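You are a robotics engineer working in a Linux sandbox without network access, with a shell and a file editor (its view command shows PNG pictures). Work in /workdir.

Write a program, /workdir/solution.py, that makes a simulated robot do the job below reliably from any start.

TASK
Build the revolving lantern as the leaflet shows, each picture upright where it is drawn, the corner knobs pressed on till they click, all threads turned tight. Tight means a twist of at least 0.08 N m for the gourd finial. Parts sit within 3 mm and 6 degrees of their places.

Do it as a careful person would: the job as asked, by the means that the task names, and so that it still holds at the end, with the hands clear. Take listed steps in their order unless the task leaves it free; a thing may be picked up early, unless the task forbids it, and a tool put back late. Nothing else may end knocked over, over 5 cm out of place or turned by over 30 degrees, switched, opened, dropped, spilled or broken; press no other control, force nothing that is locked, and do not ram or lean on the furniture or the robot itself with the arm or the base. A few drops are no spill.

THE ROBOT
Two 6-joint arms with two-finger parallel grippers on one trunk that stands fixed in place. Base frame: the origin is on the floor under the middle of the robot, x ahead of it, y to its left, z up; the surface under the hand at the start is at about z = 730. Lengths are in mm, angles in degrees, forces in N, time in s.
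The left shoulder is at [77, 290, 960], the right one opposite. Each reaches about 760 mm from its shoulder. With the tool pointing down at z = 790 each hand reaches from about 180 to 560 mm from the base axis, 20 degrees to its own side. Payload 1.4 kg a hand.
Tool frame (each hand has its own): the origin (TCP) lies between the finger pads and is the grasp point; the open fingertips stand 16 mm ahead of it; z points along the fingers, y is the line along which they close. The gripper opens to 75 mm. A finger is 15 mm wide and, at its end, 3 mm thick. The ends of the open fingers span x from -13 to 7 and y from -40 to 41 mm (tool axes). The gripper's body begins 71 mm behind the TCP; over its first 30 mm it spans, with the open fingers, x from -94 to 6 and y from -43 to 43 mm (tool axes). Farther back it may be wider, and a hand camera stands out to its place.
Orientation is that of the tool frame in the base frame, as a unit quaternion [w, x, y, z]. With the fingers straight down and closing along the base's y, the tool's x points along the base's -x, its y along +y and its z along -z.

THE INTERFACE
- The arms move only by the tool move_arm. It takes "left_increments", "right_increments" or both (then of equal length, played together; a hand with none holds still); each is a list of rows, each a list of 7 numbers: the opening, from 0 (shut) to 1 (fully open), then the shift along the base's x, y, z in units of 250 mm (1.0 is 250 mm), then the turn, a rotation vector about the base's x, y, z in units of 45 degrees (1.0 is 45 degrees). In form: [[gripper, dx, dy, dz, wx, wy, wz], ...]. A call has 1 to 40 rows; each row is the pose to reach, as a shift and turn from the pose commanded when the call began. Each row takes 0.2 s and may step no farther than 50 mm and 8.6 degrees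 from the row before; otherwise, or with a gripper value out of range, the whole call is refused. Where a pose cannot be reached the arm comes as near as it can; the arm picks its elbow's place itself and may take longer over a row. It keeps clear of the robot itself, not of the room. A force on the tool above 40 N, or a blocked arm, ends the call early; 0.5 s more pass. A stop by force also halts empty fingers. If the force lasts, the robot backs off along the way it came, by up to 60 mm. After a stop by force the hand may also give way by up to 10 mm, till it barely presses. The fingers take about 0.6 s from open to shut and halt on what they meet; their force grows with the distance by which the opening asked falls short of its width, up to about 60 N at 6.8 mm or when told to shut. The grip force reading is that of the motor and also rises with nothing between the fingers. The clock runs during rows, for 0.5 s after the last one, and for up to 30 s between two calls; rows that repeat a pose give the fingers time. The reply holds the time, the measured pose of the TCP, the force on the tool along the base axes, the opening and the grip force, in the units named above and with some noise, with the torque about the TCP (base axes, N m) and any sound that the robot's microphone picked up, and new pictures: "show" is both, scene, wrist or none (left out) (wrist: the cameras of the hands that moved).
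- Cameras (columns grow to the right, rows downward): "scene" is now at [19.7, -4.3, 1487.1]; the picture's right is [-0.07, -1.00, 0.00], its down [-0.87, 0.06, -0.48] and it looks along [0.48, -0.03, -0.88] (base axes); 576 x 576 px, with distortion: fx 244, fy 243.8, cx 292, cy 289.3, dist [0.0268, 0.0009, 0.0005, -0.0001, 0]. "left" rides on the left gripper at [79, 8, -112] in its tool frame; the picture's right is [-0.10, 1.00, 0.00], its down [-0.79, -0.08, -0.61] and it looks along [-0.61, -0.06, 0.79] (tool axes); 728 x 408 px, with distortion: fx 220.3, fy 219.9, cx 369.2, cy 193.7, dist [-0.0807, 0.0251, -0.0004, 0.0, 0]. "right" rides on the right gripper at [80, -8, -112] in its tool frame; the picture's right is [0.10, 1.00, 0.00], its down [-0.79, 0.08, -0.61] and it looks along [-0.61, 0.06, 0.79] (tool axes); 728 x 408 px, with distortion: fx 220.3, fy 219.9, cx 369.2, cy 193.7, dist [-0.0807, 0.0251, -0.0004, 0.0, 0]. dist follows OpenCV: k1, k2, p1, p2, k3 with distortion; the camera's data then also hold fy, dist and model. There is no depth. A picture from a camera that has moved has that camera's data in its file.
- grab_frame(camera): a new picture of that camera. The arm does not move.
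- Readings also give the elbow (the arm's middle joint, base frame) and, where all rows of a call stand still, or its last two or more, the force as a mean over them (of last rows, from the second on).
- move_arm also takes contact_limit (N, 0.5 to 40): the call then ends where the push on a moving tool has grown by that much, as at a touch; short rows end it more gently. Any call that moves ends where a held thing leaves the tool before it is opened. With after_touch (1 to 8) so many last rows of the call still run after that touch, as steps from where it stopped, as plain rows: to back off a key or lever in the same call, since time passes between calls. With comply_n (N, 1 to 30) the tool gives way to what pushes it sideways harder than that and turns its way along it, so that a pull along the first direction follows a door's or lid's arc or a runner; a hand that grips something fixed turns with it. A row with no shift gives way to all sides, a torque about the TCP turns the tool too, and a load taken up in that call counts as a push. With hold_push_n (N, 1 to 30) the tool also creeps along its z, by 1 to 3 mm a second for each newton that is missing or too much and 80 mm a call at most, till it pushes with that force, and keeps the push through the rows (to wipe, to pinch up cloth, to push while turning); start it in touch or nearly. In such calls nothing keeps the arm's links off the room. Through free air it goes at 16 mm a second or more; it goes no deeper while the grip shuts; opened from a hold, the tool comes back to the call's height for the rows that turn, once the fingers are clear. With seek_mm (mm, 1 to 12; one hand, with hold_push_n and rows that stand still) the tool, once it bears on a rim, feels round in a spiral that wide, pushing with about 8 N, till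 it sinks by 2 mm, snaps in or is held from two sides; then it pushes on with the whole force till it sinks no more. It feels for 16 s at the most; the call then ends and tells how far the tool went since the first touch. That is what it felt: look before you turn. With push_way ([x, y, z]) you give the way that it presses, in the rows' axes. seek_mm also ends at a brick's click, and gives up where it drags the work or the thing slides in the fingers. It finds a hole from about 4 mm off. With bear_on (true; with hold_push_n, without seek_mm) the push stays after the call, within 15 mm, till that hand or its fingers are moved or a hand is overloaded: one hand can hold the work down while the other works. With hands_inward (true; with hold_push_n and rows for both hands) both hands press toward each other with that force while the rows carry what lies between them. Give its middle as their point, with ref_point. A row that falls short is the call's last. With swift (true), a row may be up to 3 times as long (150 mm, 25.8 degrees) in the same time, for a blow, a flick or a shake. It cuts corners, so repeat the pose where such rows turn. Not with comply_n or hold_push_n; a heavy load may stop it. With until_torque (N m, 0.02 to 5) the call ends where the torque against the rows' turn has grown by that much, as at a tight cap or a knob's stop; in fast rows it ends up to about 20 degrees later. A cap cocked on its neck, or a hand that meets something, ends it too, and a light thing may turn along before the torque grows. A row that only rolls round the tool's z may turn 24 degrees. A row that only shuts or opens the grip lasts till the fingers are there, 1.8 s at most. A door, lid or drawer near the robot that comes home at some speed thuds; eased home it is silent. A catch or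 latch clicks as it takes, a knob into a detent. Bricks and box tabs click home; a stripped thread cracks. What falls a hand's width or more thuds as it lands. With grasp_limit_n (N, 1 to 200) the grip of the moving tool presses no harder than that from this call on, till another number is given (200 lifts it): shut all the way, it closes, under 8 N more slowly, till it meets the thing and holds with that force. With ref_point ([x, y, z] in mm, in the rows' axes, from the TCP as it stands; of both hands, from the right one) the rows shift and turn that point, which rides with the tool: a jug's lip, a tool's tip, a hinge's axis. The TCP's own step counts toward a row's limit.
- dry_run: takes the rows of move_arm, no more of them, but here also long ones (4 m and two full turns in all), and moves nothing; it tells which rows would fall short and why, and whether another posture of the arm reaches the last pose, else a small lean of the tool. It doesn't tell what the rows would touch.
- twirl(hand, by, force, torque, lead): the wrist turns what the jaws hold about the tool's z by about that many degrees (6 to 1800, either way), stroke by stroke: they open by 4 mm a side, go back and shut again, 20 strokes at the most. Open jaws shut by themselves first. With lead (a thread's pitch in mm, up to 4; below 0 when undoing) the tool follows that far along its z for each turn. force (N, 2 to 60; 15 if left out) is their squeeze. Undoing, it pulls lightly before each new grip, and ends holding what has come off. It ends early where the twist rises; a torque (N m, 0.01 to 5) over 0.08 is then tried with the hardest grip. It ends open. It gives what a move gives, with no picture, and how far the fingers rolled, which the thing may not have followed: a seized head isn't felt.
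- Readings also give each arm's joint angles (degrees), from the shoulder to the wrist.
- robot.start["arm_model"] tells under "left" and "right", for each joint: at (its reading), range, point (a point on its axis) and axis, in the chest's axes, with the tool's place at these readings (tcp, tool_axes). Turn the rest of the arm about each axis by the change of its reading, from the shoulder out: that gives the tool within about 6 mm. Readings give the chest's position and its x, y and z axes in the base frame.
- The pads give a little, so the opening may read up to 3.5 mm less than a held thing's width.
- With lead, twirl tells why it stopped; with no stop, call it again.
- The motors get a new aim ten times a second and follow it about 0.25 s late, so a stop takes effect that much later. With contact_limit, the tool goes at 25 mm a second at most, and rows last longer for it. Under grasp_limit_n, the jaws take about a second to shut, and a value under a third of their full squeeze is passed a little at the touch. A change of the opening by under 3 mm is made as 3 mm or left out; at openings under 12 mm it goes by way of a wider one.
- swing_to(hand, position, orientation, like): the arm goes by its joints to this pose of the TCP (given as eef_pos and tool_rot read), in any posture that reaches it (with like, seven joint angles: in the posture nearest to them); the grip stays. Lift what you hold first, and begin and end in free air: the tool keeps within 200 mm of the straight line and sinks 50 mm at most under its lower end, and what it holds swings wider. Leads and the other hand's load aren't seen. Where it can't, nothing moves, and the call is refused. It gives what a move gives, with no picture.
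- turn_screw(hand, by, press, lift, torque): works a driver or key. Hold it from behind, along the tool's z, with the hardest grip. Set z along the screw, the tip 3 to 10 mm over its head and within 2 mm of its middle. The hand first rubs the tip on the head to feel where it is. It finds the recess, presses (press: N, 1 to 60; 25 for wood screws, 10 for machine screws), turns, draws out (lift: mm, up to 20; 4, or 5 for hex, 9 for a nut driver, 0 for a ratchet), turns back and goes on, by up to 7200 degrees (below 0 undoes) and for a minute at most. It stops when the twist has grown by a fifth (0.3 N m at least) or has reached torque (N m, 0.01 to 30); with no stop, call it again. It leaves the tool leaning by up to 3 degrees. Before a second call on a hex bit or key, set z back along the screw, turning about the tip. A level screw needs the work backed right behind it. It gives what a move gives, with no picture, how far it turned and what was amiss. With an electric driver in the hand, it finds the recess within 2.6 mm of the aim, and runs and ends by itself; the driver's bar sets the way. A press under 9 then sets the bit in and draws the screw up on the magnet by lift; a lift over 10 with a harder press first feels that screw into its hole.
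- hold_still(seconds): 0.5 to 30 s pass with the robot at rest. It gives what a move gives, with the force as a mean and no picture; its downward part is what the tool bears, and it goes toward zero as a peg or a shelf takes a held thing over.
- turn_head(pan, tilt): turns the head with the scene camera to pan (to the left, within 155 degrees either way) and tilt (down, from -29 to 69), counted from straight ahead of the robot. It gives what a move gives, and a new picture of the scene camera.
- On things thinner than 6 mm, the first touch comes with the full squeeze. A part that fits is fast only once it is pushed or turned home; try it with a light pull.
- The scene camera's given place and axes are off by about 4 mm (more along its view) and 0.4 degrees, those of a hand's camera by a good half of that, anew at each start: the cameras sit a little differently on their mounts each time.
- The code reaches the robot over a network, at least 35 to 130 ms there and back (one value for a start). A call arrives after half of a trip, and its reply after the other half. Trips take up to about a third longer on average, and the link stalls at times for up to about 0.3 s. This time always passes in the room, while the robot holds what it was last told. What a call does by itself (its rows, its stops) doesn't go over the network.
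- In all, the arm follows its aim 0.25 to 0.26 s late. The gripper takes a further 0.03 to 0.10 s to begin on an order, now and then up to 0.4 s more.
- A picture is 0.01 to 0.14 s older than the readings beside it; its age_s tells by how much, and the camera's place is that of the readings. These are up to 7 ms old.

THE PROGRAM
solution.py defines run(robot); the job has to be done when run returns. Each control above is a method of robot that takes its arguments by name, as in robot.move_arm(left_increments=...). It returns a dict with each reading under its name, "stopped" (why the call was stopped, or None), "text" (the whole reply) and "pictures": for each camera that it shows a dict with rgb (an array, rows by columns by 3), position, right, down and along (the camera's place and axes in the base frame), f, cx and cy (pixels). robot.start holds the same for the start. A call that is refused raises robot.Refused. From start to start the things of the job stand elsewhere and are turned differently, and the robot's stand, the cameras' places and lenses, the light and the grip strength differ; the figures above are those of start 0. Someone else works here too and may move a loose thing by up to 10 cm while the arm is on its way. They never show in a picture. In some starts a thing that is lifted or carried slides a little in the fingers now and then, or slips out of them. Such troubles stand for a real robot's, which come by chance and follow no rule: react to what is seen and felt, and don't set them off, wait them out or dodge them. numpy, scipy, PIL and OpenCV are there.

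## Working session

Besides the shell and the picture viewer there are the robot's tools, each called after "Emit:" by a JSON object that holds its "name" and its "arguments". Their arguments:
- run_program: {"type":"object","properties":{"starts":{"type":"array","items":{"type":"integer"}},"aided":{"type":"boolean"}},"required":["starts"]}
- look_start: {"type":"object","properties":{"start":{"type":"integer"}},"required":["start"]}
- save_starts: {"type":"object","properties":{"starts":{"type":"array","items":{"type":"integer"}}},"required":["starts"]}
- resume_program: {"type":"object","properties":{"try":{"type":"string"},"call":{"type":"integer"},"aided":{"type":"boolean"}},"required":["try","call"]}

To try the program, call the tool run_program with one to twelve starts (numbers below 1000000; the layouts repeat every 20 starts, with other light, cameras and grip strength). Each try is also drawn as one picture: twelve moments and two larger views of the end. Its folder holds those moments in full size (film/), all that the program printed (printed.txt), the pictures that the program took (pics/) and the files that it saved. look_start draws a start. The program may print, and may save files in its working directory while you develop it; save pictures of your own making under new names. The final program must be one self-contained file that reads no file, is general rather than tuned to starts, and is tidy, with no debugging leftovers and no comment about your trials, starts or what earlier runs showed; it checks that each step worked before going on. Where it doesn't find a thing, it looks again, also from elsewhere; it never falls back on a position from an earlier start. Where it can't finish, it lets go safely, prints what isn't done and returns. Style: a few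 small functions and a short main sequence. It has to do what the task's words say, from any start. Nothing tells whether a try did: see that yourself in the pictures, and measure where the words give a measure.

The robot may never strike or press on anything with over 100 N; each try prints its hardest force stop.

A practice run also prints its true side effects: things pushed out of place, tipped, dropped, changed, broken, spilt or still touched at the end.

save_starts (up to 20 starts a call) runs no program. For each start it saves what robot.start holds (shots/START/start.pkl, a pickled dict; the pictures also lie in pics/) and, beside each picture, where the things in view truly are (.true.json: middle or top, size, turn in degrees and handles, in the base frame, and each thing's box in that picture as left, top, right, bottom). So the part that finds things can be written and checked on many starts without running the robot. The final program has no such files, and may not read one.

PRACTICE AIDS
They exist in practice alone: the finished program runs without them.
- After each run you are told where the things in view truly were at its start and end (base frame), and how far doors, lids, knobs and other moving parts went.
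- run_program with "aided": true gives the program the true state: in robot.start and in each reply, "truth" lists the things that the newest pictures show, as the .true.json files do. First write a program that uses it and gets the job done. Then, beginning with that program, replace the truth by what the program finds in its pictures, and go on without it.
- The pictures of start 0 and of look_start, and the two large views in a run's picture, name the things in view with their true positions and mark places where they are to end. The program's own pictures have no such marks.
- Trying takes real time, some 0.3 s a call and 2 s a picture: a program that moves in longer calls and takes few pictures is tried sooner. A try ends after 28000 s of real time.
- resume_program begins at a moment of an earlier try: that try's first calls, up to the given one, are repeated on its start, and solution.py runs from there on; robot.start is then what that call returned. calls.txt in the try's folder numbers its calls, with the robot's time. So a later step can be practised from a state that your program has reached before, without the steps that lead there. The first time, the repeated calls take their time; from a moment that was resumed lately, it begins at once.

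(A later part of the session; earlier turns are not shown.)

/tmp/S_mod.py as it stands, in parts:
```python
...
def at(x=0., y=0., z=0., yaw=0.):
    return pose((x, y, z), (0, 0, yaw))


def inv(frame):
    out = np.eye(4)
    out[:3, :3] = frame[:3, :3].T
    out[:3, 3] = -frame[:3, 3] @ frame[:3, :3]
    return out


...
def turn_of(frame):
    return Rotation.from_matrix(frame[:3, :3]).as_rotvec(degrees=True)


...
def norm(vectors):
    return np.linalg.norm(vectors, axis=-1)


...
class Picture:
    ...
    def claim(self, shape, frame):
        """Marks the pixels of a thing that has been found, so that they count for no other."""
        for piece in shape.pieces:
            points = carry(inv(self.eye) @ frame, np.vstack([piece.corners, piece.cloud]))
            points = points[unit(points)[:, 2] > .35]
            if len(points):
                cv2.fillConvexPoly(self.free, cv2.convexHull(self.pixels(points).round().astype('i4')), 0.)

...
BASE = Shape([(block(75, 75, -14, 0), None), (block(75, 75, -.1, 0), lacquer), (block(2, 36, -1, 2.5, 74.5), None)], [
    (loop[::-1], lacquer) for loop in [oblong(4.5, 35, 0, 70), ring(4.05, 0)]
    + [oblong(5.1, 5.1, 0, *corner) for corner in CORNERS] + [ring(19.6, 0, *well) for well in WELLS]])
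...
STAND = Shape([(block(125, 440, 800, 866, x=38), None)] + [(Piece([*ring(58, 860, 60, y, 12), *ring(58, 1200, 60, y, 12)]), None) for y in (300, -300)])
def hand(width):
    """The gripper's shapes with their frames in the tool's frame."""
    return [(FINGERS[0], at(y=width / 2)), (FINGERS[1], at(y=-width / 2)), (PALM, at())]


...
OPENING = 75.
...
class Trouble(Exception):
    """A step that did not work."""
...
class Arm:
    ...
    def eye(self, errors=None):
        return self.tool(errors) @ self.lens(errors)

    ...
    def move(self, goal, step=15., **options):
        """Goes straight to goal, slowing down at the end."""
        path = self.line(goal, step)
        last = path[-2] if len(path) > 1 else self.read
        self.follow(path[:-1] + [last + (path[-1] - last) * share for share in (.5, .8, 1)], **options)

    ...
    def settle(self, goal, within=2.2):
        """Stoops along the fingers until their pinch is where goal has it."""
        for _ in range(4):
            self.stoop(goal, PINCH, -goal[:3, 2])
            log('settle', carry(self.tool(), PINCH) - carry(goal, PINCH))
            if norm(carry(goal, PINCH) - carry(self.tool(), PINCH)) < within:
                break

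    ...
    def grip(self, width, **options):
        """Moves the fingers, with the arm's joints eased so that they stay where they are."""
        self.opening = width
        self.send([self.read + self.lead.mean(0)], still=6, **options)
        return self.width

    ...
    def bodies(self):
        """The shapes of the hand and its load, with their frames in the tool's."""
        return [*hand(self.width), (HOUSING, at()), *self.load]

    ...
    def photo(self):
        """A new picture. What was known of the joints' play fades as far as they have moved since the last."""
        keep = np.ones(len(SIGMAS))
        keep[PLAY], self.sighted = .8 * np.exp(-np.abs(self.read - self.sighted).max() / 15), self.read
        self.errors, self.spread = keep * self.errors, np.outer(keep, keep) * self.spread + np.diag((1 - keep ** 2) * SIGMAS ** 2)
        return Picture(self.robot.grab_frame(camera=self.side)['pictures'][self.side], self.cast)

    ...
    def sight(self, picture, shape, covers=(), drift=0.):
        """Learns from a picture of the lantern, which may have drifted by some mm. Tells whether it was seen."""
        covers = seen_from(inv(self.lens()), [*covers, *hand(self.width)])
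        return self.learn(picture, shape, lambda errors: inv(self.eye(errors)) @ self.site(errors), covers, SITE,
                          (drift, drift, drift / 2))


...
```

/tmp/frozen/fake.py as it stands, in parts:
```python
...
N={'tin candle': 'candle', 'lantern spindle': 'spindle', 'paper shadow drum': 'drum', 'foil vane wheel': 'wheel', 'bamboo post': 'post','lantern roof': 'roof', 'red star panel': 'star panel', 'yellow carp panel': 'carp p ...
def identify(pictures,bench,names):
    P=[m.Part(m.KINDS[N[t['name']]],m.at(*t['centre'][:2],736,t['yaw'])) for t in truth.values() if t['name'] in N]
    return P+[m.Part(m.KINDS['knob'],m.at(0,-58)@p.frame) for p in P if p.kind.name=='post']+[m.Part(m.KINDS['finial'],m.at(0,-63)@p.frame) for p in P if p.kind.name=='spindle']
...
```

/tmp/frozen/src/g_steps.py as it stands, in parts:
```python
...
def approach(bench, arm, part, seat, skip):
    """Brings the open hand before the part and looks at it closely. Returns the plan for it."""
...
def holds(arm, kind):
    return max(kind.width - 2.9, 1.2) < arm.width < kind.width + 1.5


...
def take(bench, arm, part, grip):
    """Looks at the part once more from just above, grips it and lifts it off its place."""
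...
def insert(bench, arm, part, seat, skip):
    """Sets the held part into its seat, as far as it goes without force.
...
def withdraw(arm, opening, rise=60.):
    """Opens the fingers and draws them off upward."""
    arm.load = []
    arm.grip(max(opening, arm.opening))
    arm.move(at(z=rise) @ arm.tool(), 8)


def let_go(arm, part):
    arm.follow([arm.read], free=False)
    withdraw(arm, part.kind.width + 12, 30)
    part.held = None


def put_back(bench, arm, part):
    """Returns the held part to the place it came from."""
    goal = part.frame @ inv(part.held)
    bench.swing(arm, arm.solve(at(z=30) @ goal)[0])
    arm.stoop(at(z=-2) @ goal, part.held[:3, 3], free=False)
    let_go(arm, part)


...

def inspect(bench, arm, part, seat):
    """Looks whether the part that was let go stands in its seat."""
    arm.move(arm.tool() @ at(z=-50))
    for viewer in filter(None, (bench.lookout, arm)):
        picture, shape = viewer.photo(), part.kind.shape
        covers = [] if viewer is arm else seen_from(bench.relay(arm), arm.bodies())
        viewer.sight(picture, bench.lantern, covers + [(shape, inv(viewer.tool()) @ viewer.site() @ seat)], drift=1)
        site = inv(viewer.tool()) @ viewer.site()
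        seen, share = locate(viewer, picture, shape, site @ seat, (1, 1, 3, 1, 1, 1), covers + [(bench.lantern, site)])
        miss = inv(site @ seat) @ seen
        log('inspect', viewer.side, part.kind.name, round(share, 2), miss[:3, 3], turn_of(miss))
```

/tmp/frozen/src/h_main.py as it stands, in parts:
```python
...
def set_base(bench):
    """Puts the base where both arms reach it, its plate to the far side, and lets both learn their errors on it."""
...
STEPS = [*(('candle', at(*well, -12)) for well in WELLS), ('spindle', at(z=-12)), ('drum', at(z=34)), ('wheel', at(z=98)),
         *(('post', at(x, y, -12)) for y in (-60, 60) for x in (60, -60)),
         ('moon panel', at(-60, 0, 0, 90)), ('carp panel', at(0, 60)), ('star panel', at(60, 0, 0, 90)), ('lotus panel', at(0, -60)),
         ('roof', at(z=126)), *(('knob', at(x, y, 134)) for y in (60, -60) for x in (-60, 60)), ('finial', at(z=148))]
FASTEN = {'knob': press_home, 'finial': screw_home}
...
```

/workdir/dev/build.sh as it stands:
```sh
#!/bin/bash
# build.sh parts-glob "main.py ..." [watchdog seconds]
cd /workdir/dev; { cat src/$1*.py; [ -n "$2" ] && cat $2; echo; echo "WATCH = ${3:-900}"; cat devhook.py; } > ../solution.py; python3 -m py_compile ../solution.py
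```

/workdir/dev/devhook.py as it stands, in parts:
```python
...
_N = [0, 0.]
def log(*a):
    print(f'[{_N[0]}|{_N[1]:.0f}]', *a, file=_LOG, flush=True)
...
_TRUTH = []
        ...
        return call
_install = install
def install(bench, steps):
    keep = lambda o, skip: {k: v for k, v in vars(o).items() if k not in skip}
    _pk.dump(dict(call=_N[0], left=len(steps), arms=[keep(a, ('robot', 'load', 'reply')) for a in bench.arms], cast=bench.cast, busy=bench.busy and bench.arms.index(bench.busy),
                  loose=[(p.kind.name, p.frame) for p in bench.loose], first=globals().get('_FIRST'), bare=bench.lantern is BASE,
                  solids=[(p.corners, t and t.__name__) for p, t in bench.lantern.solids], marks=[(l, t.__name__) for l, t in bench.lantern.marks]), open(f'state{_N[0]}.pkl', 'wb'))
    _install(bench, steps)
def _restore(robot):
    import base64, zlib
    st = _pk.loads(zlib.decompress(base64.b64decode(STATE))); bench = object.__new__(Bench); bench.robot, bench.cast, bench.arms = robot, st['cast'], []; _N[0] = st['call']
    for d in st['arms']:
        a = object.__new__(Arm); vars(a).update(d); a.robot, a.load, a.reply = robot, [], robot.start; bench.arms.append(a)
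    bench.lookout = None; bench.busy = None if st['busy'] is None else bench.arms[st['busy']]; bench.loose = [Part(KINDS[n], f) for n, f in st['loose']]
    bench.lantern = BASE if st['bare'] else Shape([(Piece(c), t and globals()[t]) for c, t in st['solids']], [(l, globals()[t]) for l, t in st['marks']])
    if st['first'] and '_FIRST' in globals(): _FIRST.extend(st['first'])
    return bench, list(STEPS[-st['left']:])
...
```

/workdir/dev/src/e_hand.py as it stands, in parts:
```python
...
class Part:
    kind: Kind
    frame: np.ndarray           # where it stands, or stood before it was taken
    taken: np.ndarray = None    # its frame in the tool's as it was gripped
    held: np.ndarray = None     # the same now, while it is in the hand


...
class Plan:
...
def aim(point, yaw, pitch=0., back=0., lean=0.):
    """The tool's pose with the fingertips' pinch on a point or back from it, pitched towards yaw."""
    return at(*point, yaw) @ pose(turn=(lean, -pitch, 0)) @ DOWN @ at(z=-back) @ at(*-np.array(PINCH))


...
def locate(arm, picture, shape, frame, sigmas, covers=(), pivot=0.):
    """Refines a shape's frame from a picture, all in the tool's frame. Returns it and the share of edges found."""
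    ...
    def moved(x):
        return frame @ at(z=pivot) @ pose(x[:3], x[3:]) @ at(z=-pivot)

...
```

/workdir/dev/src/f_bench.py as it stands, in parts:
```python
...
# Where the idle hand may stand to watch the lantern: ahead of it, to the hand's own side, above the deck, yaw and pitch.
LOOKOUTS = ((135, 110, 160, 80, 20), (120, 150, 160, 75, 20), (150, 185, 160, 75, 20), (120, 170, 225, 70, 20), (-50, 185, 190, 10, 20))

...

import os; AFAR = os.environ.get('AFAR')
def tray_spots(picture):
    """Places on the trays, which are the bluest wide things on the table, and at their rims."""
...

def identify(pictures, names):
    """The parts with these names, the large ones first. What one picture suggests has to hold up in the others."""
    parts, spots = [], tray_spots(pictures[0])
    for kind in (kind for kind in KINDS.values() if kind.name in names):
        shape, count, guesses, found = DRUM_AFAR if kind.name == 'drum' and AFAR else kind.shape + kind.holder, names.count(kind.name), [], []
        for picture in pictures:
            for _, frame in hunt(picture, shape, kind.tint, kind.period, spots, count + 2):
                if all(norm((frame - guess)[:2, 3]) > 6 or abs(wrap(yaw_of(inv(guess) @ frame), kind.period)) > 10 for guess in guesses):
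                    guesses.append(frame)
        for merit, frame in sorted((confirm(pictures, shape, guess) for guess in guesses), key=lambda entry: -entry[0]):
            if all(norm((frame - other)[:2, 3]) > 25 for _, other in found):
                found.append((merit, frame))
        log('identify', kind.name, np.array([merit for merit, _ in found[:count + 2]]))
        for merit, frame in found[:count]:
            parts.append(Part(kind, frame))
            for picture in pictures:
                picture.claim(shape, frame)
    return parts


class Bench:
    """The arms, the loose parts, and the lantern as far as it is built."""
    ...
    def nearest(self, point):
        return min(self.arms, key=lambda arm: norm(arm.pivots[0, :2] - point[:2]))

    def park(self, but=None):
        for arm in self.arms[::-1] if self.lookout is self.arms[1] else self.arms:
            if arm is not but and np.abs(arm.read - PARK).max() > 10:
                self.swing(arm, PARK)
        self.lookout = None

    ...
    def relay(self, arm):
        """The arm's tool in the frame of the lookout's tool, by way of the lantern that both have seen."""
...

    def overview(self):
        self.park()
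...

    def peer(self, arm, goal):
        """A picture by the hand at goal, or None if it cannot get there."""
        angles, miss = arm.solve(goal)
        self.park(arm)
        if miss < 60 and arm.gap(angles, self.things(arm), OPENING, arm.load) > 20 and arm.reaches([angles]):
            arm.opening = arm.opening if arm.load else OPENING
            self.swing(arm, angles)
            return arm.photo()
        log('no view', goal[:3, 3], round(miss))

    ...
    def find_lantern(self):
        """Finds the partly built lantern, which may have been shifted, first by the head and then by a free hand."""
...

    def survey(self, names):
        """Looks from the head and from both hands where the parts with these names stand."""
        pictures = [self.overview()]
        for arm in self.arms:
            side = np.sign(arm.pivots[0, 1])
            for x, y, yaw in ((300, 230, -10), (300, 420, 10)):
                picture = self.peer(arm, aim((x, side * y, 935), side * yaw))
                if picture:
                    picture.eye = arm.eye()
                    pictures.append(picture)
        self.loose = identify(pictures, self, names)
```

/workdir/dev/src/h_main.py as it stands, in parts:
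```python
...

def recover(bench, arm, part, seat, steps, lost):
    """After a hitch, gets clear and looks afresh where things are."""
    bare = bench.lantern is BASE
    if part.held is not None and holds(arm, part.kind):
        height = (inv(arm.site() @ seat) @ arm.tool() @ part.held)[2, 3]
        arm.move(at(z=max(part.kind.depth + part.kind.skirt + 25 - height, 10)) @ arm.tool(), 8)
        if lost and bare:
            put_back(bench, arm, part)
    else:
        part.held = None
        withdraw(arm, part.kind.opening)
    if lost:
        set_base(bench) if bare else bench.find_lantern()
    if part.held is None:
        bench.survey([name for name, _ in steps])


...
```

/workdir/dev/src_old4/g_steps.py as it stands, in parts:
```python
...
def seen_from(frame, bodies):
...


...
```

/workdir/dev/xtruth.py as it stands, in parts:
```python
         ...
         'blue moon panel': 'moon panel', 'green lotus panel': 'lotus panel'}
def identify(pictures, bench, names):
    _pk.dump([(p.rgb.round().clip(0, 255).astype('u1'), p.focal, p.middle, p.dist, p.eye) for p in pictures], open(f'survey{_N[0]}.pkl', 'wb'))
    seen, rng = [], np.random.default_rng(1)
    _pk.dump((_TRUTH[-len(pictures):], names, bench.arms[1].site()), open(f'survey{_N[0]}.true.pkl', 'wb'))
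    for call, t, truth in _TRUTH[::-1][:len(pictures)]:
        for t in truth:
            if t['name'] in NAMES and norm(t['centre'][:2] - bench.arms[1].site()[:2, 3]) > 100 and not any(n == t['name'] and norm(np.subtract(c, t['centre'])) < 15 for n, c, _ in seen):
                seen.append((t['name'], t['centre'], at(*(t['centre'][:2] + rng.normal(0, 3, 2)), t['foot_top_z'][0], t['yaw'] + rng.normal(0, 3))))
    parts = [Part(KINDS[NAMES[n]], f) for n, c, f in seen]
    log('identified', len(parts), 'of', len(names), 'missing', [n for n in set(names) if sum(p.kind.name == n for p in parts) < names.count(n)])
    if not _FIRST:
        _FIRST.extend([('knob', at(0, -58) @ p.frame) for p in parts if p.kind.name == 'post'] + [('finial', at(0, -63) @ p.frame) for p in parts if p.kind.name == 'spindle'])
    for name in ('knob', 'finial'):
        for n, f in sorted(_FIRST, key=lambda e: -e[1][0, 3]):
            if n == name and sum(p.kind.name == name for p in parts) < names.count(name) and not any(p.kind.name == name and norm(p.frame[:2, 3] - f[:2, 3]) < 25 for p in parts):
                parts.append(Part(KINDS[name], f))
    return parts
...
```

```bash
cd /workdir/dev; cp -r src src_old5; python3 - <<'E'
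p='/workdir/dev/src/f_bench.py';s=open(p).read()
a=s.index("LOOKOUTS = ");b=s.index("\n",a)
s=s[:a]+"""LOOKOUTS = [(x, y, z, yaw, pitch) for x, yaw in ((-40, 5), (30, 5), (90, 45))
            for y, z, pitch in itertools.product((145, 190, 240), (120, 165, 215), (15, 35))]"""+s[b:]
s=s.replace("def peer(self, arm, goal):","def peer(self, arm, goal, opening=OPENING):").replace("arm.opening if arm.load else OPENING","arm.opening if arm.load else opening")
a=s.index("    def survey(self")
s=s[:a]+'''    def survey(self, names, shift=0):
        """Looks from the head and then from both hands, each over its own tray, where the parts with these names stand."""
        pictures, site = [self.overview()], self.arms[1].site()
        pictures[0].claim(self.lantern.moved(site) + STAND, at())
        spots = tray_spots(pictures[0])
        for arm in self.arms:
            side = np.sign(arm.pivots[0, 1])
            own = spots[side * (spots[:, 1] - site[1, 3]) > 0]
            for x, y, pitch in ((-30, -60, 0), (100, -60, 10), (100, 80, 10), (-30, 80, 0)) if len(own) else ():
                middle = np.percentile(own, (3, 97), axis=0).mean(0)
                picture = self.peer(arm, aim(middle + (x + shift, side * (y - shift), 205), 0, pitch), 12)
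                if picture:
                    picture.eye = arm.eye()
                    for shape, frame in (self.lantern, arm.site()), (STAND, at()), *seen_from(arm.tool(), hand(12)):
                        picture.claim(shape, frame)
                    pictures.append(picture)
        self.loose = identify(pictures, spots, names)
'''
s=s.replace("def identify(pictures, names):","def identify(pictures, spots, names):").replace("parts, spots = [], tray_spots(pictures[0])","parts = []")
s=s.replace("import os; AFAR = os.environ.get('AFAR')\n","").replace(" and AFAR else"," else")
open(p,'w').write(s)

p='/workdir/dev/src/g_steps.py';s=open(p).read()
a=s.index("def inspect(")
s=s[:a]+'''def seated(bench, arm, part, seat):
    """Looks with both hands whether the part that was let go stands in its seat."""
    misses, shape = [], part.kind.shape
    arm.move(arm.tool() @ at(z=-50))
    for viewer in filter(None, (bench.lookout, arm)):
        picture = viewer.photo()
        covers = [] if viewer is arm else seen_from(bench.relay(arm), arm.bodies())
        viewer.sight(picture, bench.lantern, covers + [(shape, inv(viewer.tool()) @ viewer.site() @ seat)], drift=1)
        site = inv(viewer.tool()) @ viewer.site()
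        seen, share = locate(viewer, picture, shape, site @ seat, (1, 1, 3, 1, 1, 1), covers + [(bench.lantern, site)])
        miss = inv(site @ seat) @ seen
        log('inspect', viewer.side, part.kind.name, round(share, 2), miss[:3, 3], turn_of(miss))
        if share > .45:
            misses.append(max(miss[2, 3], norm(turn_of(miss)[:2])))
    return bool(misses) and np.mean(misses) < 4.5


def release(bench, arm, part, seat, lenient):
    """Lets the part go and checks it; if it has not settled in its seat, grips it again."""
    tool, held = arm.tool(), part.held
    let_go(arm, part)
    if not part.kind.proud and not seated(bench, arm, part, seat) and not lenient:
        arm.grip(part.kind.opening)
        arm.move(tool @ at(z=-28))
        arm.settle(tool)
        arm.grip(0, grasp_limit_n=part.kind.squeeze)
        part.held, arm.load = held, [(part.kind.shape, held)]
        raise Trouble(f'the {part.kind.name} has not settled in its seat')
'''
s=s.replace('''    arm.move(at(z=rise) @ arm.tool(), 8)
''','''    if arm.tool()[2, 3] < 980:
        arm.move(at(z=rise) @ arm.tool(), 8)
''')
open(p,'w').write(s)

p='/workdir/dev/src/h_main.py';s=open(p).read()
a=s.index("def recover(")
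s=s[:a]+'''def get_clear(part, seat):
    """After a hitch, lifts the hand that was at work, with the part if it still has it."""
    arm, kind = part.arm, part.kind
    if part.held is not None and holds(arm, kind):
        height = (inv(arm.site() @ seat) @ arm.tool() @ part.held)[2, 3]
        arm.load = [(kind.shape, part.held)]
        arm.move(at(z=max(kind.depth + kind.skirt + 25 - height, 10)) @ arm.tool(), 8)
    else:
        part.held = None
        withdraw(arm, kind.opening)


def recover(bench, part, steps, hitch, attempt):
    """Gets clear and looks afresh where things are."""
    if part:
        get_clear(part, steps[0][1])
    if isinstance(hitch, Lost) and bench.lantern is BASE:
        if part.held is not None:
            put_back(bench, part.arm, part)
        set_base(bench)
    elif isinstance(hitch, Lost):
        bench.find_lantern()
    if not part or part.held is None:
        bench.survey([name for name, _ in steps], 25 * (attempt % 3 - 1))


def choose(bench, name):
    """The nearest loose part with that name, with the arm on its side."""
    part = min((part for part in bench.loose if part.kind.name == name), key=lambda part: part.frame[0, 3], default=None)
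    if not part:
        raise Trouble(f'no {name} is to be seen')
    part.arm = bench.nearest(part.frame[:3, 3])
    if bench.lookout is not part.arm.mate:
        bench.park(part.arm)
    return part


def install(bench, steps):
    """Does the first of the steps, trying again after a hitch."""
    (name, seat), part, hitch = steps[0], None, None
    log('=====', name)
    for attempt in range(7):
        try:
            if hitch:
                recover(bench, part, steps, hitch, attempt)
            if not part or part.held is None:
                part = choose(bench, name)
                plan = approach(bench, part.arm, part, seat, attempt // 2)
                take(bench, part.arm, part, plan.grip)
            insert(bench, part.arm, part, plan.seat, attempt // 2)
            if name in FASTEN:
                FASTEN[name](bench, part.arm, part, plan.seat)
            release(bench, part.arm, part, plan.seat, attempt > 2)
            bench.loose.remove(part)
            bench.lantern += part.kind.shape.moved(plan.seat, part.kind.traced)
            return
        except (Trouble, bench.robot.Refused) as trouble:
            log('TROUBLE', trouble)
            hitch = trouble
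    if part:
        get_clear(part, seat)
        if part.held is not None:
            put_back(bench, part.arm, part)
    raise Trouble(f'the {name} cannot be fitted ({hitch})')


def run(robot):
    bench, steps = Bench(robot), list(STEPS)
    try:
        set_base(bench)
        bench.survey([name for name, _ in steps])
        while steps:
            install(bench, steps)
            steps.pop(0)
    except (Trouble, robot.Refused) as trouble:
        print(f'Stopped: {trouble}. Not fitted: {", ".join(name for name, _ in steps)}.')
    with contextlib.suppress(Trouble, robot.Refused):
        bench.park()
'''
open(p,'w').write(s)
p='/workdir/dev/src/e_hand.py';s=open(p).read()
s=s.replace("""    taken: np.ndarray""","""    arm: Arm = None             # the arm that is to take it
    taken: np.ndarray""")
open(p,'w').write(s)

p='/workdir/dev/devhook.py';s=open(p).read()
s=s.replace("('robot', 'load', 'reply')","('robot', 'load', 'reply', 'mate', 'camera')").replace("busy=bench.busy and bench.arms.index(bench.busy)","lookout=bench.lookout and bench.arms.index(bench.lookout), lenses=[keep(a.camera, ('rgb', 'free', 'levels')) for a in bench.arms]")
s=s.replace("""    bench.lookout = None; bench.busy = None if st['busy'] is None else bench.arms[st['busy']];""","""    bench.arms[0].mate, bench.arms[1].mate = bench.arms[::-1]
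    for a, d in zip(bench.arms, st['lenses']): a.camera = object.__new__(Picture); vars(a.camera).update(d)
    bench.lookout = None if st['lookout'] is None else bench.arms[st['lookout']];""")
s=s.replace("_install = install\n","""_identify = identify
def identify(pictures, spots, names):
    _pk.dump(dict(pics=[(p.rgb.round().clip(0, 255).astype('u1'), p.focal, p.middle, p.dist, p.eye, p.free > .5) for p in pictures], spots=spots, names=names, truth=_TRUTH[-len(pictures):]), open(f'view{_N[0]}.pkl', 'wb'))
    return _identify(pictures, spots, names)
_install = install
""")
open(p,'w').write(s)

p='/workdir/dev/xtruth.py';s=open(p).read()
s=s.replace("def identify(pictures, bench, names):","def identify(pictures, spots, names):\n    import sys; bench = sys._getframe(2).f_locals['self']")
import re
s=re.sub(r"    _pk.dump.*\n","",s)
open(p,'w').write(s)
p='/workdir/dev/fake.py';s=open(p).read()
s=s.replace("def identify(pictures,bench,names)","def identify(pictures,spots,names)")
open(p,'w').write(s)
E
python3 fake.py 0 "=====,lookout,TROUBLE,no view" | tr '\n' ' ' | sed 's/===== /\n/g'
```

```text
candle lookout 0.25 15 False [ 26.5 190.3 173.5] 
candle lookout 0.15 35 False [ 26.5 145.3 128.5] 
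spindle lookout 0.12 18 False [ 26.5 190.3 173.5] 
drum lookout 0.07 16 True [ 26.5 190.3 173.5] 
wheel lookout 0.11 17 False [-43.5 190.3 128.5] 
post lookout 0.11 17 False [  26.5 -240.3  128.5] 
post lookout 0.1 20 False [  87.5 -192.5  128.5] 
post lookout 0.13 46 True [  87.5 -192.5  128.5] 
post lookout 0.09 48 False [ -43.5 -145.3  128.5] 
moon panel lookout 0.06 47 False [  89.7 -145.3  129.2] 
carp panel lookout 0.02 48 True [  89.7 -145.3  129.2] 
star panel lookout 0.03 41 False [  26.5 -145.3  128.5] 
lotus panel lookout 0.06 8 False [  29.6 -240.   129.2] 
roof lookout 0.02 16 False [ 29.6 240.  129.2] 
knob lookout 0.14 36 False [ -40.4 -190.   174.2] 
knob lookout 0.34 36 False [  29.6 -190.   129.2] 
knob lookout 0.05 36 False [  29.6 -190.   174.2] 
knob lookout 0.2 25 True [  29.6 -190.   174.2] 
finial lookout 0.04 28 False [ 26.5 190.3 128.5] cpu 66.98104047775269 sim 1237.1000000000001 
```

```bash
cd /workdir/dev; ./build.sh '[a-h]' xtruth.py 4000
```

```text
(no output)
```

Emit:
{"name": "run_program", "arguments": {"starts": [0,2,4,5,6,9,13,17], "aided": true}}

```text
start 0: the program ran to its end; ended at 1620 s after 774 calls; force stops 1, the hardest at 45 N; side effects: lt finial is still touched; picture: runs/038_start0/film.png
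truly, at the start (base frame, mm): lantern base middle [406.0, -85.0, 742.0], turned 6.0 degrees; bamboo post middle [246.0, 216.0, 816.0], turned -91.0 degrees; bamboo post middle [316.0, 215.0, 816.0], turned -91.0 degrees; bamboo post middle [386.0, 214.0, 816.0], turned -91.0 degrees; bamboo post middle [456.0, 213.0, 816.0], turned -91.0 degrees; red star panel middle [321.0, 325.0, 798.0], turned -91.0 degrees; yellow carp panel middle [460.0, 323.0, 798.0], turned -91.0 degrees; blue moon panel middle [251.0, 326.0, 798.0], turned -91.0 degrees; green lotus panel middle [390.0, 324.0, 798.0], turned -91.0 degrees; tin candle middle [260.0, -290.0, 749.0], turned -90.0 degrees; tin candle middle [260.0, -365.0, 749.0], turned -90.0 degrees; lantern spindle middle [260.0, -430.0, 797.0], turned -90.0 degrees; paper shadow drum middle [470.0, -300.0, 768.0], turned -90.0 degrees; foil vane wheel middle [357.0, -300.0, 744.0], turned -90.0 degrees; lantern roof middle [433.0, -445.0, 751.0], turned -90.0 degrees; corner knob middle [245.0, 158.0, 747.0], turned -91.0 degrees
truly, at the end (base frame, mm): lantern base middle [389.0, -110.0, 742.0], turned 73.0 degrees; bamboo post middle [246.0, -586.0, 749.0], turned -14.0 degrees; bamboo post middle [305.0, -414.0, 940.0], turned 28.0 degrees; bamboo post middle [258.0, -668.0, 739.0], turned 154.0 degrees; bamboo post middle [389.0, -593.0, 746.0], turned -90.0 degrees; red star panel middle [258.0, -535.0, 747.0], turned -45.0 degrees; yellow carp panel middle [499.0, -244.0, 746.0], turned 1.0 degrees; blue moon panel middle [495.0, -89.0, 750.0], turned -94.0 degrees; green lotus panel middle [368.0, -452.0, 738.0], turned 43.0 degrees; tin candle middle [397.0, -79.0, 760.0], turned -129.0 degrees; tin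 candle middle [378.0, -142.0, 755.0], turned -138.0 degrees; lantern spindle middle [389.0, -110.0, 803.0], turned -62.0 degrees; paper shadow drum middle [389.0, -110.0, 820.0], turned -88.0 degrees; foil vane wheel middle [388.0, -110.0, 860.0], turned -69.0 degrees; lantern roof middle [274.0, -495.0, 1011.0], turned -154.0 degrees; corner knob middle [353.0, -524.0, 1020.0], turned -84.0 degrees
Stopped: right arm stopped: stopped in row 10 (right hand): the force on the tool passed its limit at 45 N (the readings are from after the stop); the commanded pose is now the measured one. Not fitted: finial.

start 2: the program ran to its end; ended at 1792 s after 960 calls; force stops 0; side effects: none; picture: runs/038_start2/film.png
truly, at the start (base frame, mm): lantern base middle [377.0, -134.0, 742.0], turned -99.0 degrees; bamboo post middle [295.0, 158.0, 816.0], turned -89.0 degrees; bamboo post middle [365.0, 159.0, 816.0], turned -89.0 degrees; bamboo post middle [435.0, 160.0, 816.0], turned -89.0 degrees; bamboo post middle [505.0, 161.0, 816.0], turned -89.0 degrees; red star panel middle [362.0, 269.0, 798.0], turned -89.0 degrees; yellow carp panel middle [502.0, 271.0, 798.0], turned -89.0 degrees; blue moon panel middle [292.0, 268.0, 798.0], turned -89.0 degrees; green lotus panel middle [432.0, 270.0, 798.0], turned -89.0 degrees; tin candle middle [310.0, -340.0, 749.0], turned -90.0 degrees; tin candle middle [310.0, -415.0, 749.0], turned -90.0 degrees; lantern spindle middle [310.0, -480.0, 797.0], turned -90.0 degrees; paper shadow drum middle [520.0, -350.0, 768.0], turned -90.0 degrees; foil vane wheel middle [407.0, -350.0, 744.0], turned -90.0 degrees; lantern roof middle [483.0, -495.0, 751.0], turned -90.0 degrees; corner knob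 middle [296.0, 100.0, 747.0], turned -89.0 degrees
truly, at the end (base frame, mm): lantern base middle [350.0, -62.0, 742.0], turned 90.0 degrees; bamboo post middle [411.0, -121.0, 822.0], turned -93.0 degrees; bamboo post middle [290.0, -123.0, 822.0], turned -179.0 degrees; bamboo post middle [410.0, -1.0, 822.0], turned -90.0 degrees; bamboo post middle [290.0, -2.0, 822.0], turned -180.0 degrees; red star panel middle [410.0, -61.0, 816.0], turned -90.0 degrees; yellow carp panel middle [350.0, -2.0, 816.0], turned 1.0 degrees; blue moon panel middle [290.0, -62.0, 816.0], turned -90.0 degrees; green lotus panel middle [351.0, -122.0, 816.0], turned 1.0 degrees; paper shadow drum middle [350.0, -62.0, 820.0], turned -89.0 degrees; foil vane wheel middle [351.0, -61.0, 860.0], turned -91.0 degrees; lantern roof middle [350.0, -62.0, 895.0], turned -90.0 degrees; corner knob middle [290.0, -2.0, 900.0], turned -57.0 degrees; corner knob middle [410.0, -1.0, 900.0], turned -1.0 degrees; corner knob middle [290.0, -123.0, 900.0], turned 179.0 degrees; corner knob middle [411.0, -121.0, 900.0], turned -152.0 degrees
Stopped: the finial cannot be fitted (the finial is not where it was). Not fitted: finial.

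start 4: the program ran to its end; ended at 1731 s after 825 calls; force stops 0; side effects: none; picture: runs/038_start4/film.png
truly, at the start (base frame, mm): lantern base middle [370.0, -149.0, 742.0], turned 179.0 degrees; bamboo post middle [308.0, 108.0, 816.0], turned -88.0 degrees; bamboo post middle [378.0, 111.0, 816.0], turned -88.0 degrees; bamboo post middle [448.0, 113.0, 816.0], turned -88.0 degrees; bamboo post middle [518.0, 115.0, 816.0], turned -88.0 degrees; red star panel middle [372.0, 221.0, 798.0], turned -88.0 degrees; yellow carp panel middle [512.0, 225.0, 798.0], turned -88.0 degrees; blue moon panel middle [302.0, 218.0, 798.0], turned -88.0 degrees; green lotus panel middle [442.0, 223.0, 798.0], turned -88.0 degrees; tin candle middle [310.0, -390.0, 749.0], turned -90.0 degrees; tin candle middle [310.0, -465.0, 749.0], turned -90.0 degrees; lantern spindle middle [310.0, -530.0, 797.0], turned -90.0 degrees; paper shadow drum middle [520.0, -400.0, 768.0], turned -90.0 degrees; foil vane wheel middle [407.0, -400.0, 744.0], turned -90.0 degrees; lantern roof middle [483.0, -545.0, 751.0], turned -90.0 degrees; corner knob middle [310.0, 50.0, 747.0], turned -88.0 degrees
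truly, at the end (base frame, mm): lantern base middle [359.0, -97.0, 742.0], turned 99.0 degrees; bamboo post middle [428.0, -147.0, 822.0], turned -81.0 degrees; bamboo post middle [309.0, -166.0, 822.0], turned -171.0 degrees; bamboo post middle [408.0, -28.0, 822.0], turned -171.0 degrees; bamboo post middle [290.0, -48.0, 822.0], turned -170.0 degrees; red star panel middle [418.0, -88.0, 816.0], turned -81.0 degrees; yellow carp panel middle [348.0, -38.0, 816.0], turned 10.0 degrees; blue moon panel middle [299.0, -107.0, 816.0], turned -80.0 degrees; green lotus panel middle [378.0, 163.0, 753.0], turned 178.0 degrees; tin candle middle [365.0, -131.0, 755.0], turned -82.0 degrees; lantern spindle middle [359.0, -97.0, 803.0], turned -21.0 degrees; paper shadow drum middle [359.0, -97.0, 820.0], turned -143.0 degrees; foil vane wheel middle [359.0, -97.0, 860.0], turned -43.0 degrees; lantern roof middle [483.0, -545.0, 751.0], turned -90.0 degrees; corner knob middle [310.0, 51.0, 747.0], turned -88.0 degrees; corner knob middle [380.0, 53.0, 747.0], turned -88.0 degrees
Stopped: the lotus panel cannot be fitted (left arm cannot reach [ 362. -159.  988.]). Not fitted: lotus panel, roof, knob, knob, knob, knob, finial.

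start 5: the program ran to its end; ended at 1970 s after 1060 calls; force stops 0; side effects: none; picture: runs/038_start5/film.png
truly, at the start (base frame, mm): lantern base middle [566.0, -80.0, 742.0], turned 65.0 degrees; bamboo post middle [397.0, 213.0, 816.0], turned -91.0 degrees; bamboo post middle [467.0, 212.0, 816.0], turned -91.0 degrees; bamboo post middle [537.0, 212.0, 816.0], turned -91.0 degrees; bamboo post middle [607.0, 211.0, 816.0], turned -91.0 degrees; red star panel middle [466.0, 323.0, 798.0], turned -91.0 degrees; yellow carp panel middle [606.0, 321.0, 798.0], turned -91.0 degrees; blue moon panel middle [396.0, 323.0, 798.0], turned -91.0 degrees; green lotus panel middle [536.0, 322.0, 798.0], turned -91.0 degrees; tin candle middle [410.0, -311.0, 749.0], turned -90.0 degrees; tin candle middle [410.0, -386.0, 749.0], turned -90.0 degrees; lantern spindle middle [410.0, -451.0, 797.0], turned -90.0 degrees; paper shadow drum middle [620.0, -321.0, 768.0], turned -90.0 degrees; foil vane wheel middle [507.0, -321.0, 744.0], turned -90.0 degrees; lantern roof middle [583.0, -466.0, 751.0], turned -90.0 degrees; corner knob middle [396.0, 155.0, 747.0], turned -91.0 degrees
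truly, at the end (base frame, mm): lantern base middle [387.0, -54.0, 742.0], turned 90.0 degrees; bamboo post middle [448.0, -114.0, 822.0], turned 179.0 degrees; bamboo post middle [327.0, -114.0, 822.0], turned -179.0 degrees; bamboo post middle [447.0, 6.0, 822.0], turned -90.0 degrees; bamboo post middle [327.0, 6.0, 822.0], turned -89.0 degrees; red star panel middle [447.0, -54.0, 816.0], turned 91.0 degrees; yellow carp panel middle [387.0, 6.0, 816.0], turned 180.0 degrees; blue moon panel middle [327.0, -55.0, 816.0], turned 90.0 degrees; green lotus panel middle [388.0, -114.0, 816.0], turned -180.0 degrees; paper shadow drum middle [387.0, -54.0, 820.0], turned -89.0 degrees; foil vane wheel middle [387.0, -54.0, 860.0], turned -94.0 degrees; lantern roof middle [387.0, -54.0, 895.0], turned -90.0 degrees; corner knob middle [327.0, 6.0, 900.0], turned -3.0 degrees; corner knob middle [447.0, 6.0, 900.0], turned -93.0 degrees; corner knob middle [327.0, -114.0, 900.0], turned 176.0 degrees; corner knob middle [448.0, -115.0, 900.0], turned -155.0 degrees
truly, parts that move: table chilli sauce bottle flip cap turns from 0 (shut) to 150 (open) degrees: -0 at the start, -0 to -0 on the way, -0 at the end
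Stopped: the finial cannot be fitted (the finial is not where it was). Not fitted: finial.

start 6: the program ran to its end; ended at 1989 s after 978 calls; force stops 1, the hardest at 40 N; side effects: none; picture: runs/038_start6/film.png
truly, at the start (base frame, mm): lantern base middle [259.0, -152.0, 742.0], turned -154.0 degrees; bamboo post middle [206.0, 156.0, 816.0], turned -88.0 degrees; bamboo post middle [276.0, 158.0, 816.0], turned -88.0 degrees; bamboo post middle [346.0, 161.0, 816.0], turned -88.0 degrees; bamboo post middle [416.0, 163.0, 816.0], turned -88.0 degrees; red star panel middle [270.0, 268.0, 798.0], turned -88.0 degrees; yellow carp panel middle [410.0, 273.0, 798.0], turned -88.0 degrees; blue moon panel middle [200.0, 266.0, 798.0], turned -88.0 degrees; green lotus panel middle [340.0, 270.0, 798.0], turned -88.0 degrees; tin candle middle [210.0, -340.0, 749.0], turned -90.0 degrees; tin candle middle [210.0, -415.0, 749.0], turned -90.0 degrees; paper shadow drum middle [420.0, -350.0, 768.0], turned -90.0 degrees; foil vane wheel middle [307.0, -350.0, 744.0], turned -90.0 degrees; lantern roof middle [383.0, -495.0, 751.0], turned -90.0 degrees; corner knob middle [208.0, 98.0, 747.0], turned -88.0 degrees; corner knob middle [278.0, 100.0, 747.0], turned -88.0 degrees
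truly, at the end (base frame, mm): lantern base middle [339.0, -67.0, 742.0], turned 91.0 degrees; bamboo post middle [400.0, -126.0, 822.0], turned -179.0 degrees; bamboo post middle [280.0, -128.0, 822.0], turned -89.0 degrees; bamboo post middle [399.0, -6.0, 822.0], turned -89.0 degrees; bamboo post middle [278.0, -8.0, 822.0], turned -179.0 degrees; red star panel middle [399.0, -66.0, 816.0], turned -89.0 degrees; yellow carp panel middle [340.0, -7.0, 816.0], turned 1.0 degrees; blue moon panel middle [279.0, -68.0, 816.0], turned 91.0 degrees; green lotus panel middle [341.0, -127.0, 816.0], turned 1.0 degrees; paper shadow drum middle [339.0, -67.0, 820.0], turned -92.0 degrees; foil vane wheel middle [340.0, -66.0, 860.0], turned -90.0 degrees; lantern roof middle [340.0, -67.0, 895.0], turned 1.0 degrees; corner knob middle [278.0, -8.0, 900.0], turned 91.0 degrees; corner knob middle [399.0, -6.0, 900.0], turned 29.0 degrees; corner knob middle [360.0, 78.0, 745.0], turned -152.0 degrees; corner knob middle [418.0, 105.0, 747.0], turned -88.0 degrees
Stopped: the knob cannot be fitted (the knob does not go into its seat). Not fitted: knob, knob, finial.

start 9: the program ran to its end; ended at 2278 s after 1076 calls; force stops 0; side effects: none; picture: runs/038_start9/film.png
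truly, at the start (base frame, mm): lantern base middle [508.0, -109.0, 742.0], turned -15.0 degrees; bamboo post middle [356.0, 141.0, 816.0], turned -88.0 degrees; bamboo post middle [426.0, 143.0, 816.0], turned -88.0 degrees; bamboo post middle [496.0, 146.0, 816.0], turned -88.0 degrees; bamboo post middle [566.0, 149.0, 816.0], turned -88.0 degrees; red star panel middle [420.0, 253.0, 798.0], turned -88.0 degrees; yellow carp panel middle [560.0, 258.0, 798.0], turned -88.0 degrees; blue moon panel middle [350.0, 250.0, 798.0], turned -88.0 degrees; green lotus panel middle [490.0, 256.0, 798.0], turned -88.0 degrees; tin candle middle [354.0, -335.0, 749.0], turned -88.0 degrees; tin candle middle [356.0, -410.0, 749.0], turned -88.0 degrees; lantern spindle middle [358.0, -475.0, 797.0], turned -88.0 degrees; paper shadow drum middle [564.0, -338.0, 768.0], turned -88.0 degrees; foil vane wheel middle [451.0, -342.0, 744.0], turned -88.0 degrees; lantern roof middle [532.0, -484.0, 751.0], turned -88.0 degrees; corner knob middle [358.0, 83.0, 747.0], turned -88.0 degrees
truly, at the end (base frame, mm): lantern base middle [350.0, -63.0, 742.0], turned 89.0 degrees; bamboo post middle [409.0, -123.0, 822.0], turned 179.0 degrees; bamboo post middle [289.0, -122.0, 822.0], turned 179.0 degrees; bamboo post middle [411.0, -3.0, 822.0], turned -91.0 degrees; bamboo post middle [291.0, -2.0, 822.0], turned 179.0 degrees; red star panel middle [410.0, -64.0, 816.0], turned -91.0 degrees; yellow carp panel middle [351.0, -2.0, 816.0], turned -1.0 degrees; blue moon panel middle [290.0, -61.0, 816.0], turned -91.0 degrees; green lotus panel middle [349.0, -123.0, 816.0], turned -1.0 degrees; paper shadow drum middle [350.0, -62.0, 820.0], turned -93.0 degrees; foil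 vane wheel middle [350.0, -62.0, 860.0], turned -91.0 degrees; lantern roof middle [350.0, -63.0, 895.0], turned -92.0 degrees; corner knob middle [291.0, -2.0, 900.0], turned -121.0 degrees; corner knob middle [411.0, -3.0, 900.0], turned -32.0 degrees; corner knob middle [289.0, -122.0, 900.0], turned -154.0 degrees; corner knob middle [409.0, -123.0, 900.0], turned -152.0 degrees

start 13: the program ran to its end; ended at 2106 s after 1033 calls; force stops 0; side effects: none; picture: runs/038_start13/film.png
truly, at the start (base frame, mm): lantern base middle [519.0, 19.0, 742.0], turned -45.0 degrees; bamboo post middle [390.0, 302.0, 816.0], turned -92.0 degrees; bamboo post middle [460.0, 300.0, 816.0], turned -92.0 degrees; bamboo post middle [530.0, 298.0, 816.0], turned -92.0 degrees; bamboo post middle [600.0, 296.0, 816.0], turned -92.0 degrees; red star panel middle [462.0, 410.0, 798.0], turned -92.0 degrees; yellow carp panel middle [602.0, 406.0, 798.0], turned -92.0 degrees; blue moon panel middle [392.0, 412.0, 798.0], turned -92.0 degrees; green lotus panel middle [532.0, 408.0, 798.0], turned -92.0 degrees; tin candle middle [410.0, -190.0, 749.0], turned -90.0 degrees; tin candle middle [410.0, -265.0, 749.0], turned -90.0 degrees; lantern spindle middle [410.0, -330.0, 797.0], turned -90.0 degrees; paper shadow drum middle [620.0, -200.0, 768.0], turned -90.0 degrees; foil vane wheel middle [507.0, -200.0, 744.0], turned -90.0 degrees; lantern roof middle [583.0, -345.0, 751.0], turned -90.0 degrees; corner knob middle [389.0, 244.0, 747.0], turned -92.0 degrees
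truly, at the end (base frame, mm): lantern base middle [402.0, -46.0, 742.0], turned 90.0 degrees; bamboo post middle [374.0, -128.0, 822.0], turned 30.0 degrees; bamboo post middle [318.0, -21.0, 822.0], turned 114.0 degrees; bamboo post middle [482.0, -70.0, 822.0], turned -156.0 degrees; bamboo post middle [424.0, 36.0, 822.0], turned -150.0 degrees; red star panel middle [427.0, -99.0, 816.0], turned 28.0 degrees; yellow carp panel middle [454.0, -16.0, 816.0], turned 119.0 degrees; blue moon panel middle [371.0, 7.0, 816.0], turned 28.0 degrees; green lotus panel middle [345.0, -75.0, 816.0], turned 118.0 degrees; foil vane wheel middle [402.0, -46.0, 860.0], turned -91.0 degrees; lantern roof middle [400.0, -46.0, 895.0], turned -152.0 degrees; corner knob middle [424.0, 36.0, 900.0], turned -89.0 degrees; corner knob middle [481.0, -70.0, 900.0], turned 173.0 degrees; corner knob middle [318.0, -21.0, 900.0], turned 113.0 degrees; corner knob middle [375.0, -128.0, 900.0], turned 148.0 degrees; gourd finial middle [400.0, -46.0, 919.0], turned -115.0 degrees
Stopped: the finial cannot be fitted (the finial is not where it was). Not fitted: finial.

start 17: the program ran to its end; ended at 1666 s after 814 calls; force stops 0; side effects: lt post3 on the floor; lt knob2 on the floor; lt moon on the floor; lt finial is still touched; picture: runs/038_start17/film.png
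truly, at the start (base frame, mm): lantern base middle [462.0, -7.0, 742.0], turned -130.0 degrees; bamboo post middle [295.0, 290.0, 816.0], turned -89.0 degrees; bamboo post middle [365.0, 291.0, 816.0], turned -89.0 degrees; bamboo post middle [435.0, 293.0, 816.0], turned -89.0 degrees; bamboo post middle [505.0, 295.0, 816.0], turned -89.0 degrees; red star panel middle [360.0, 401.0, 798.0], turned -89.0 degrees; yellow carp panel middle [500.0, 405.0, 798.0], turned -89.0 degrees; blue moon panel middle [290.0, 400.0, 798.0], turned -89.0 degrees; green lotus panel middle [430.0, 403.0, 798.0], turned -89.0 degrees; tin candle middle [310.0, -190.0, 749.0], turned -90.0 degrees; tin candle middle [310.0, -265.0, 749.0], turned -90.0 degrees; lantern spindle middle [310.0, -330.0, 797.0], turned -90.0 degrees; paper shadow drum middle [520.0, -200.0, 768.0], turned -90.0 degrees; foil vane wheel middle [407.0, -200.0, 744.0], turned -90.0 degrees; lantern roof middle [483.0, -345.0, 751.0], turned -90.0 degrees; corner knob middle [296.0, 232.0, 747.0], turned -89.0 degrees
truly, at the end (base frame, mm): lantern base middle [349.0, -57.0, 742.0], turned 93.0 degrees; bamboo post middle [401.0, -526.0, 739.0], turned 99.0 degrees; bamboo post middle [358.0, -481.0, 739.0], turned -177.0 degrees; bamboo post middle [451.0, -415.0, 755.0], turned -107.0 degrees; bamboo post middle [-190.0, -573.0, 9.0], turned -25.0 degrees; red star panel middle [453.0, -355.0, 742.0], turned -34.0 degrees; yellow carp panel middle [435.0, 40.0, 748.0], turned 48.0 degrees; green lotus panel middle [378.0, -195.0, 742.0], turned -176.0 degrees; tin candle middle [351.0, -91.0, 755.0], turned -84.0 degrees; tin candle middle [347.0, -28.0, 761.0], turned 1.0 degrees; lantern spindle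 middle [349.0, -58.0, 803.0], turned 49.0 degrees; paper shadow drum middle [348.0, -58.0, 820.0], turned -61.0 degrees; foil vane wheel middle [349.0, -58.0, 860.0], turned -32.0 degrees; lantern roof middle [608.0, -541.0, 745.0], turned 137.0 degrees; corner knob middle [408.0, -423.0, 745.0], turned -95.0 degrees; corner knob middle [507.0, -497.0, 741.0], turned -97.0 degrees
Stopped: right arm stopped: stopped in row 15 (right hand): the arm was blocked (hand on something outside); the commanded pose is now the measured one. Not fitted: finial.
```

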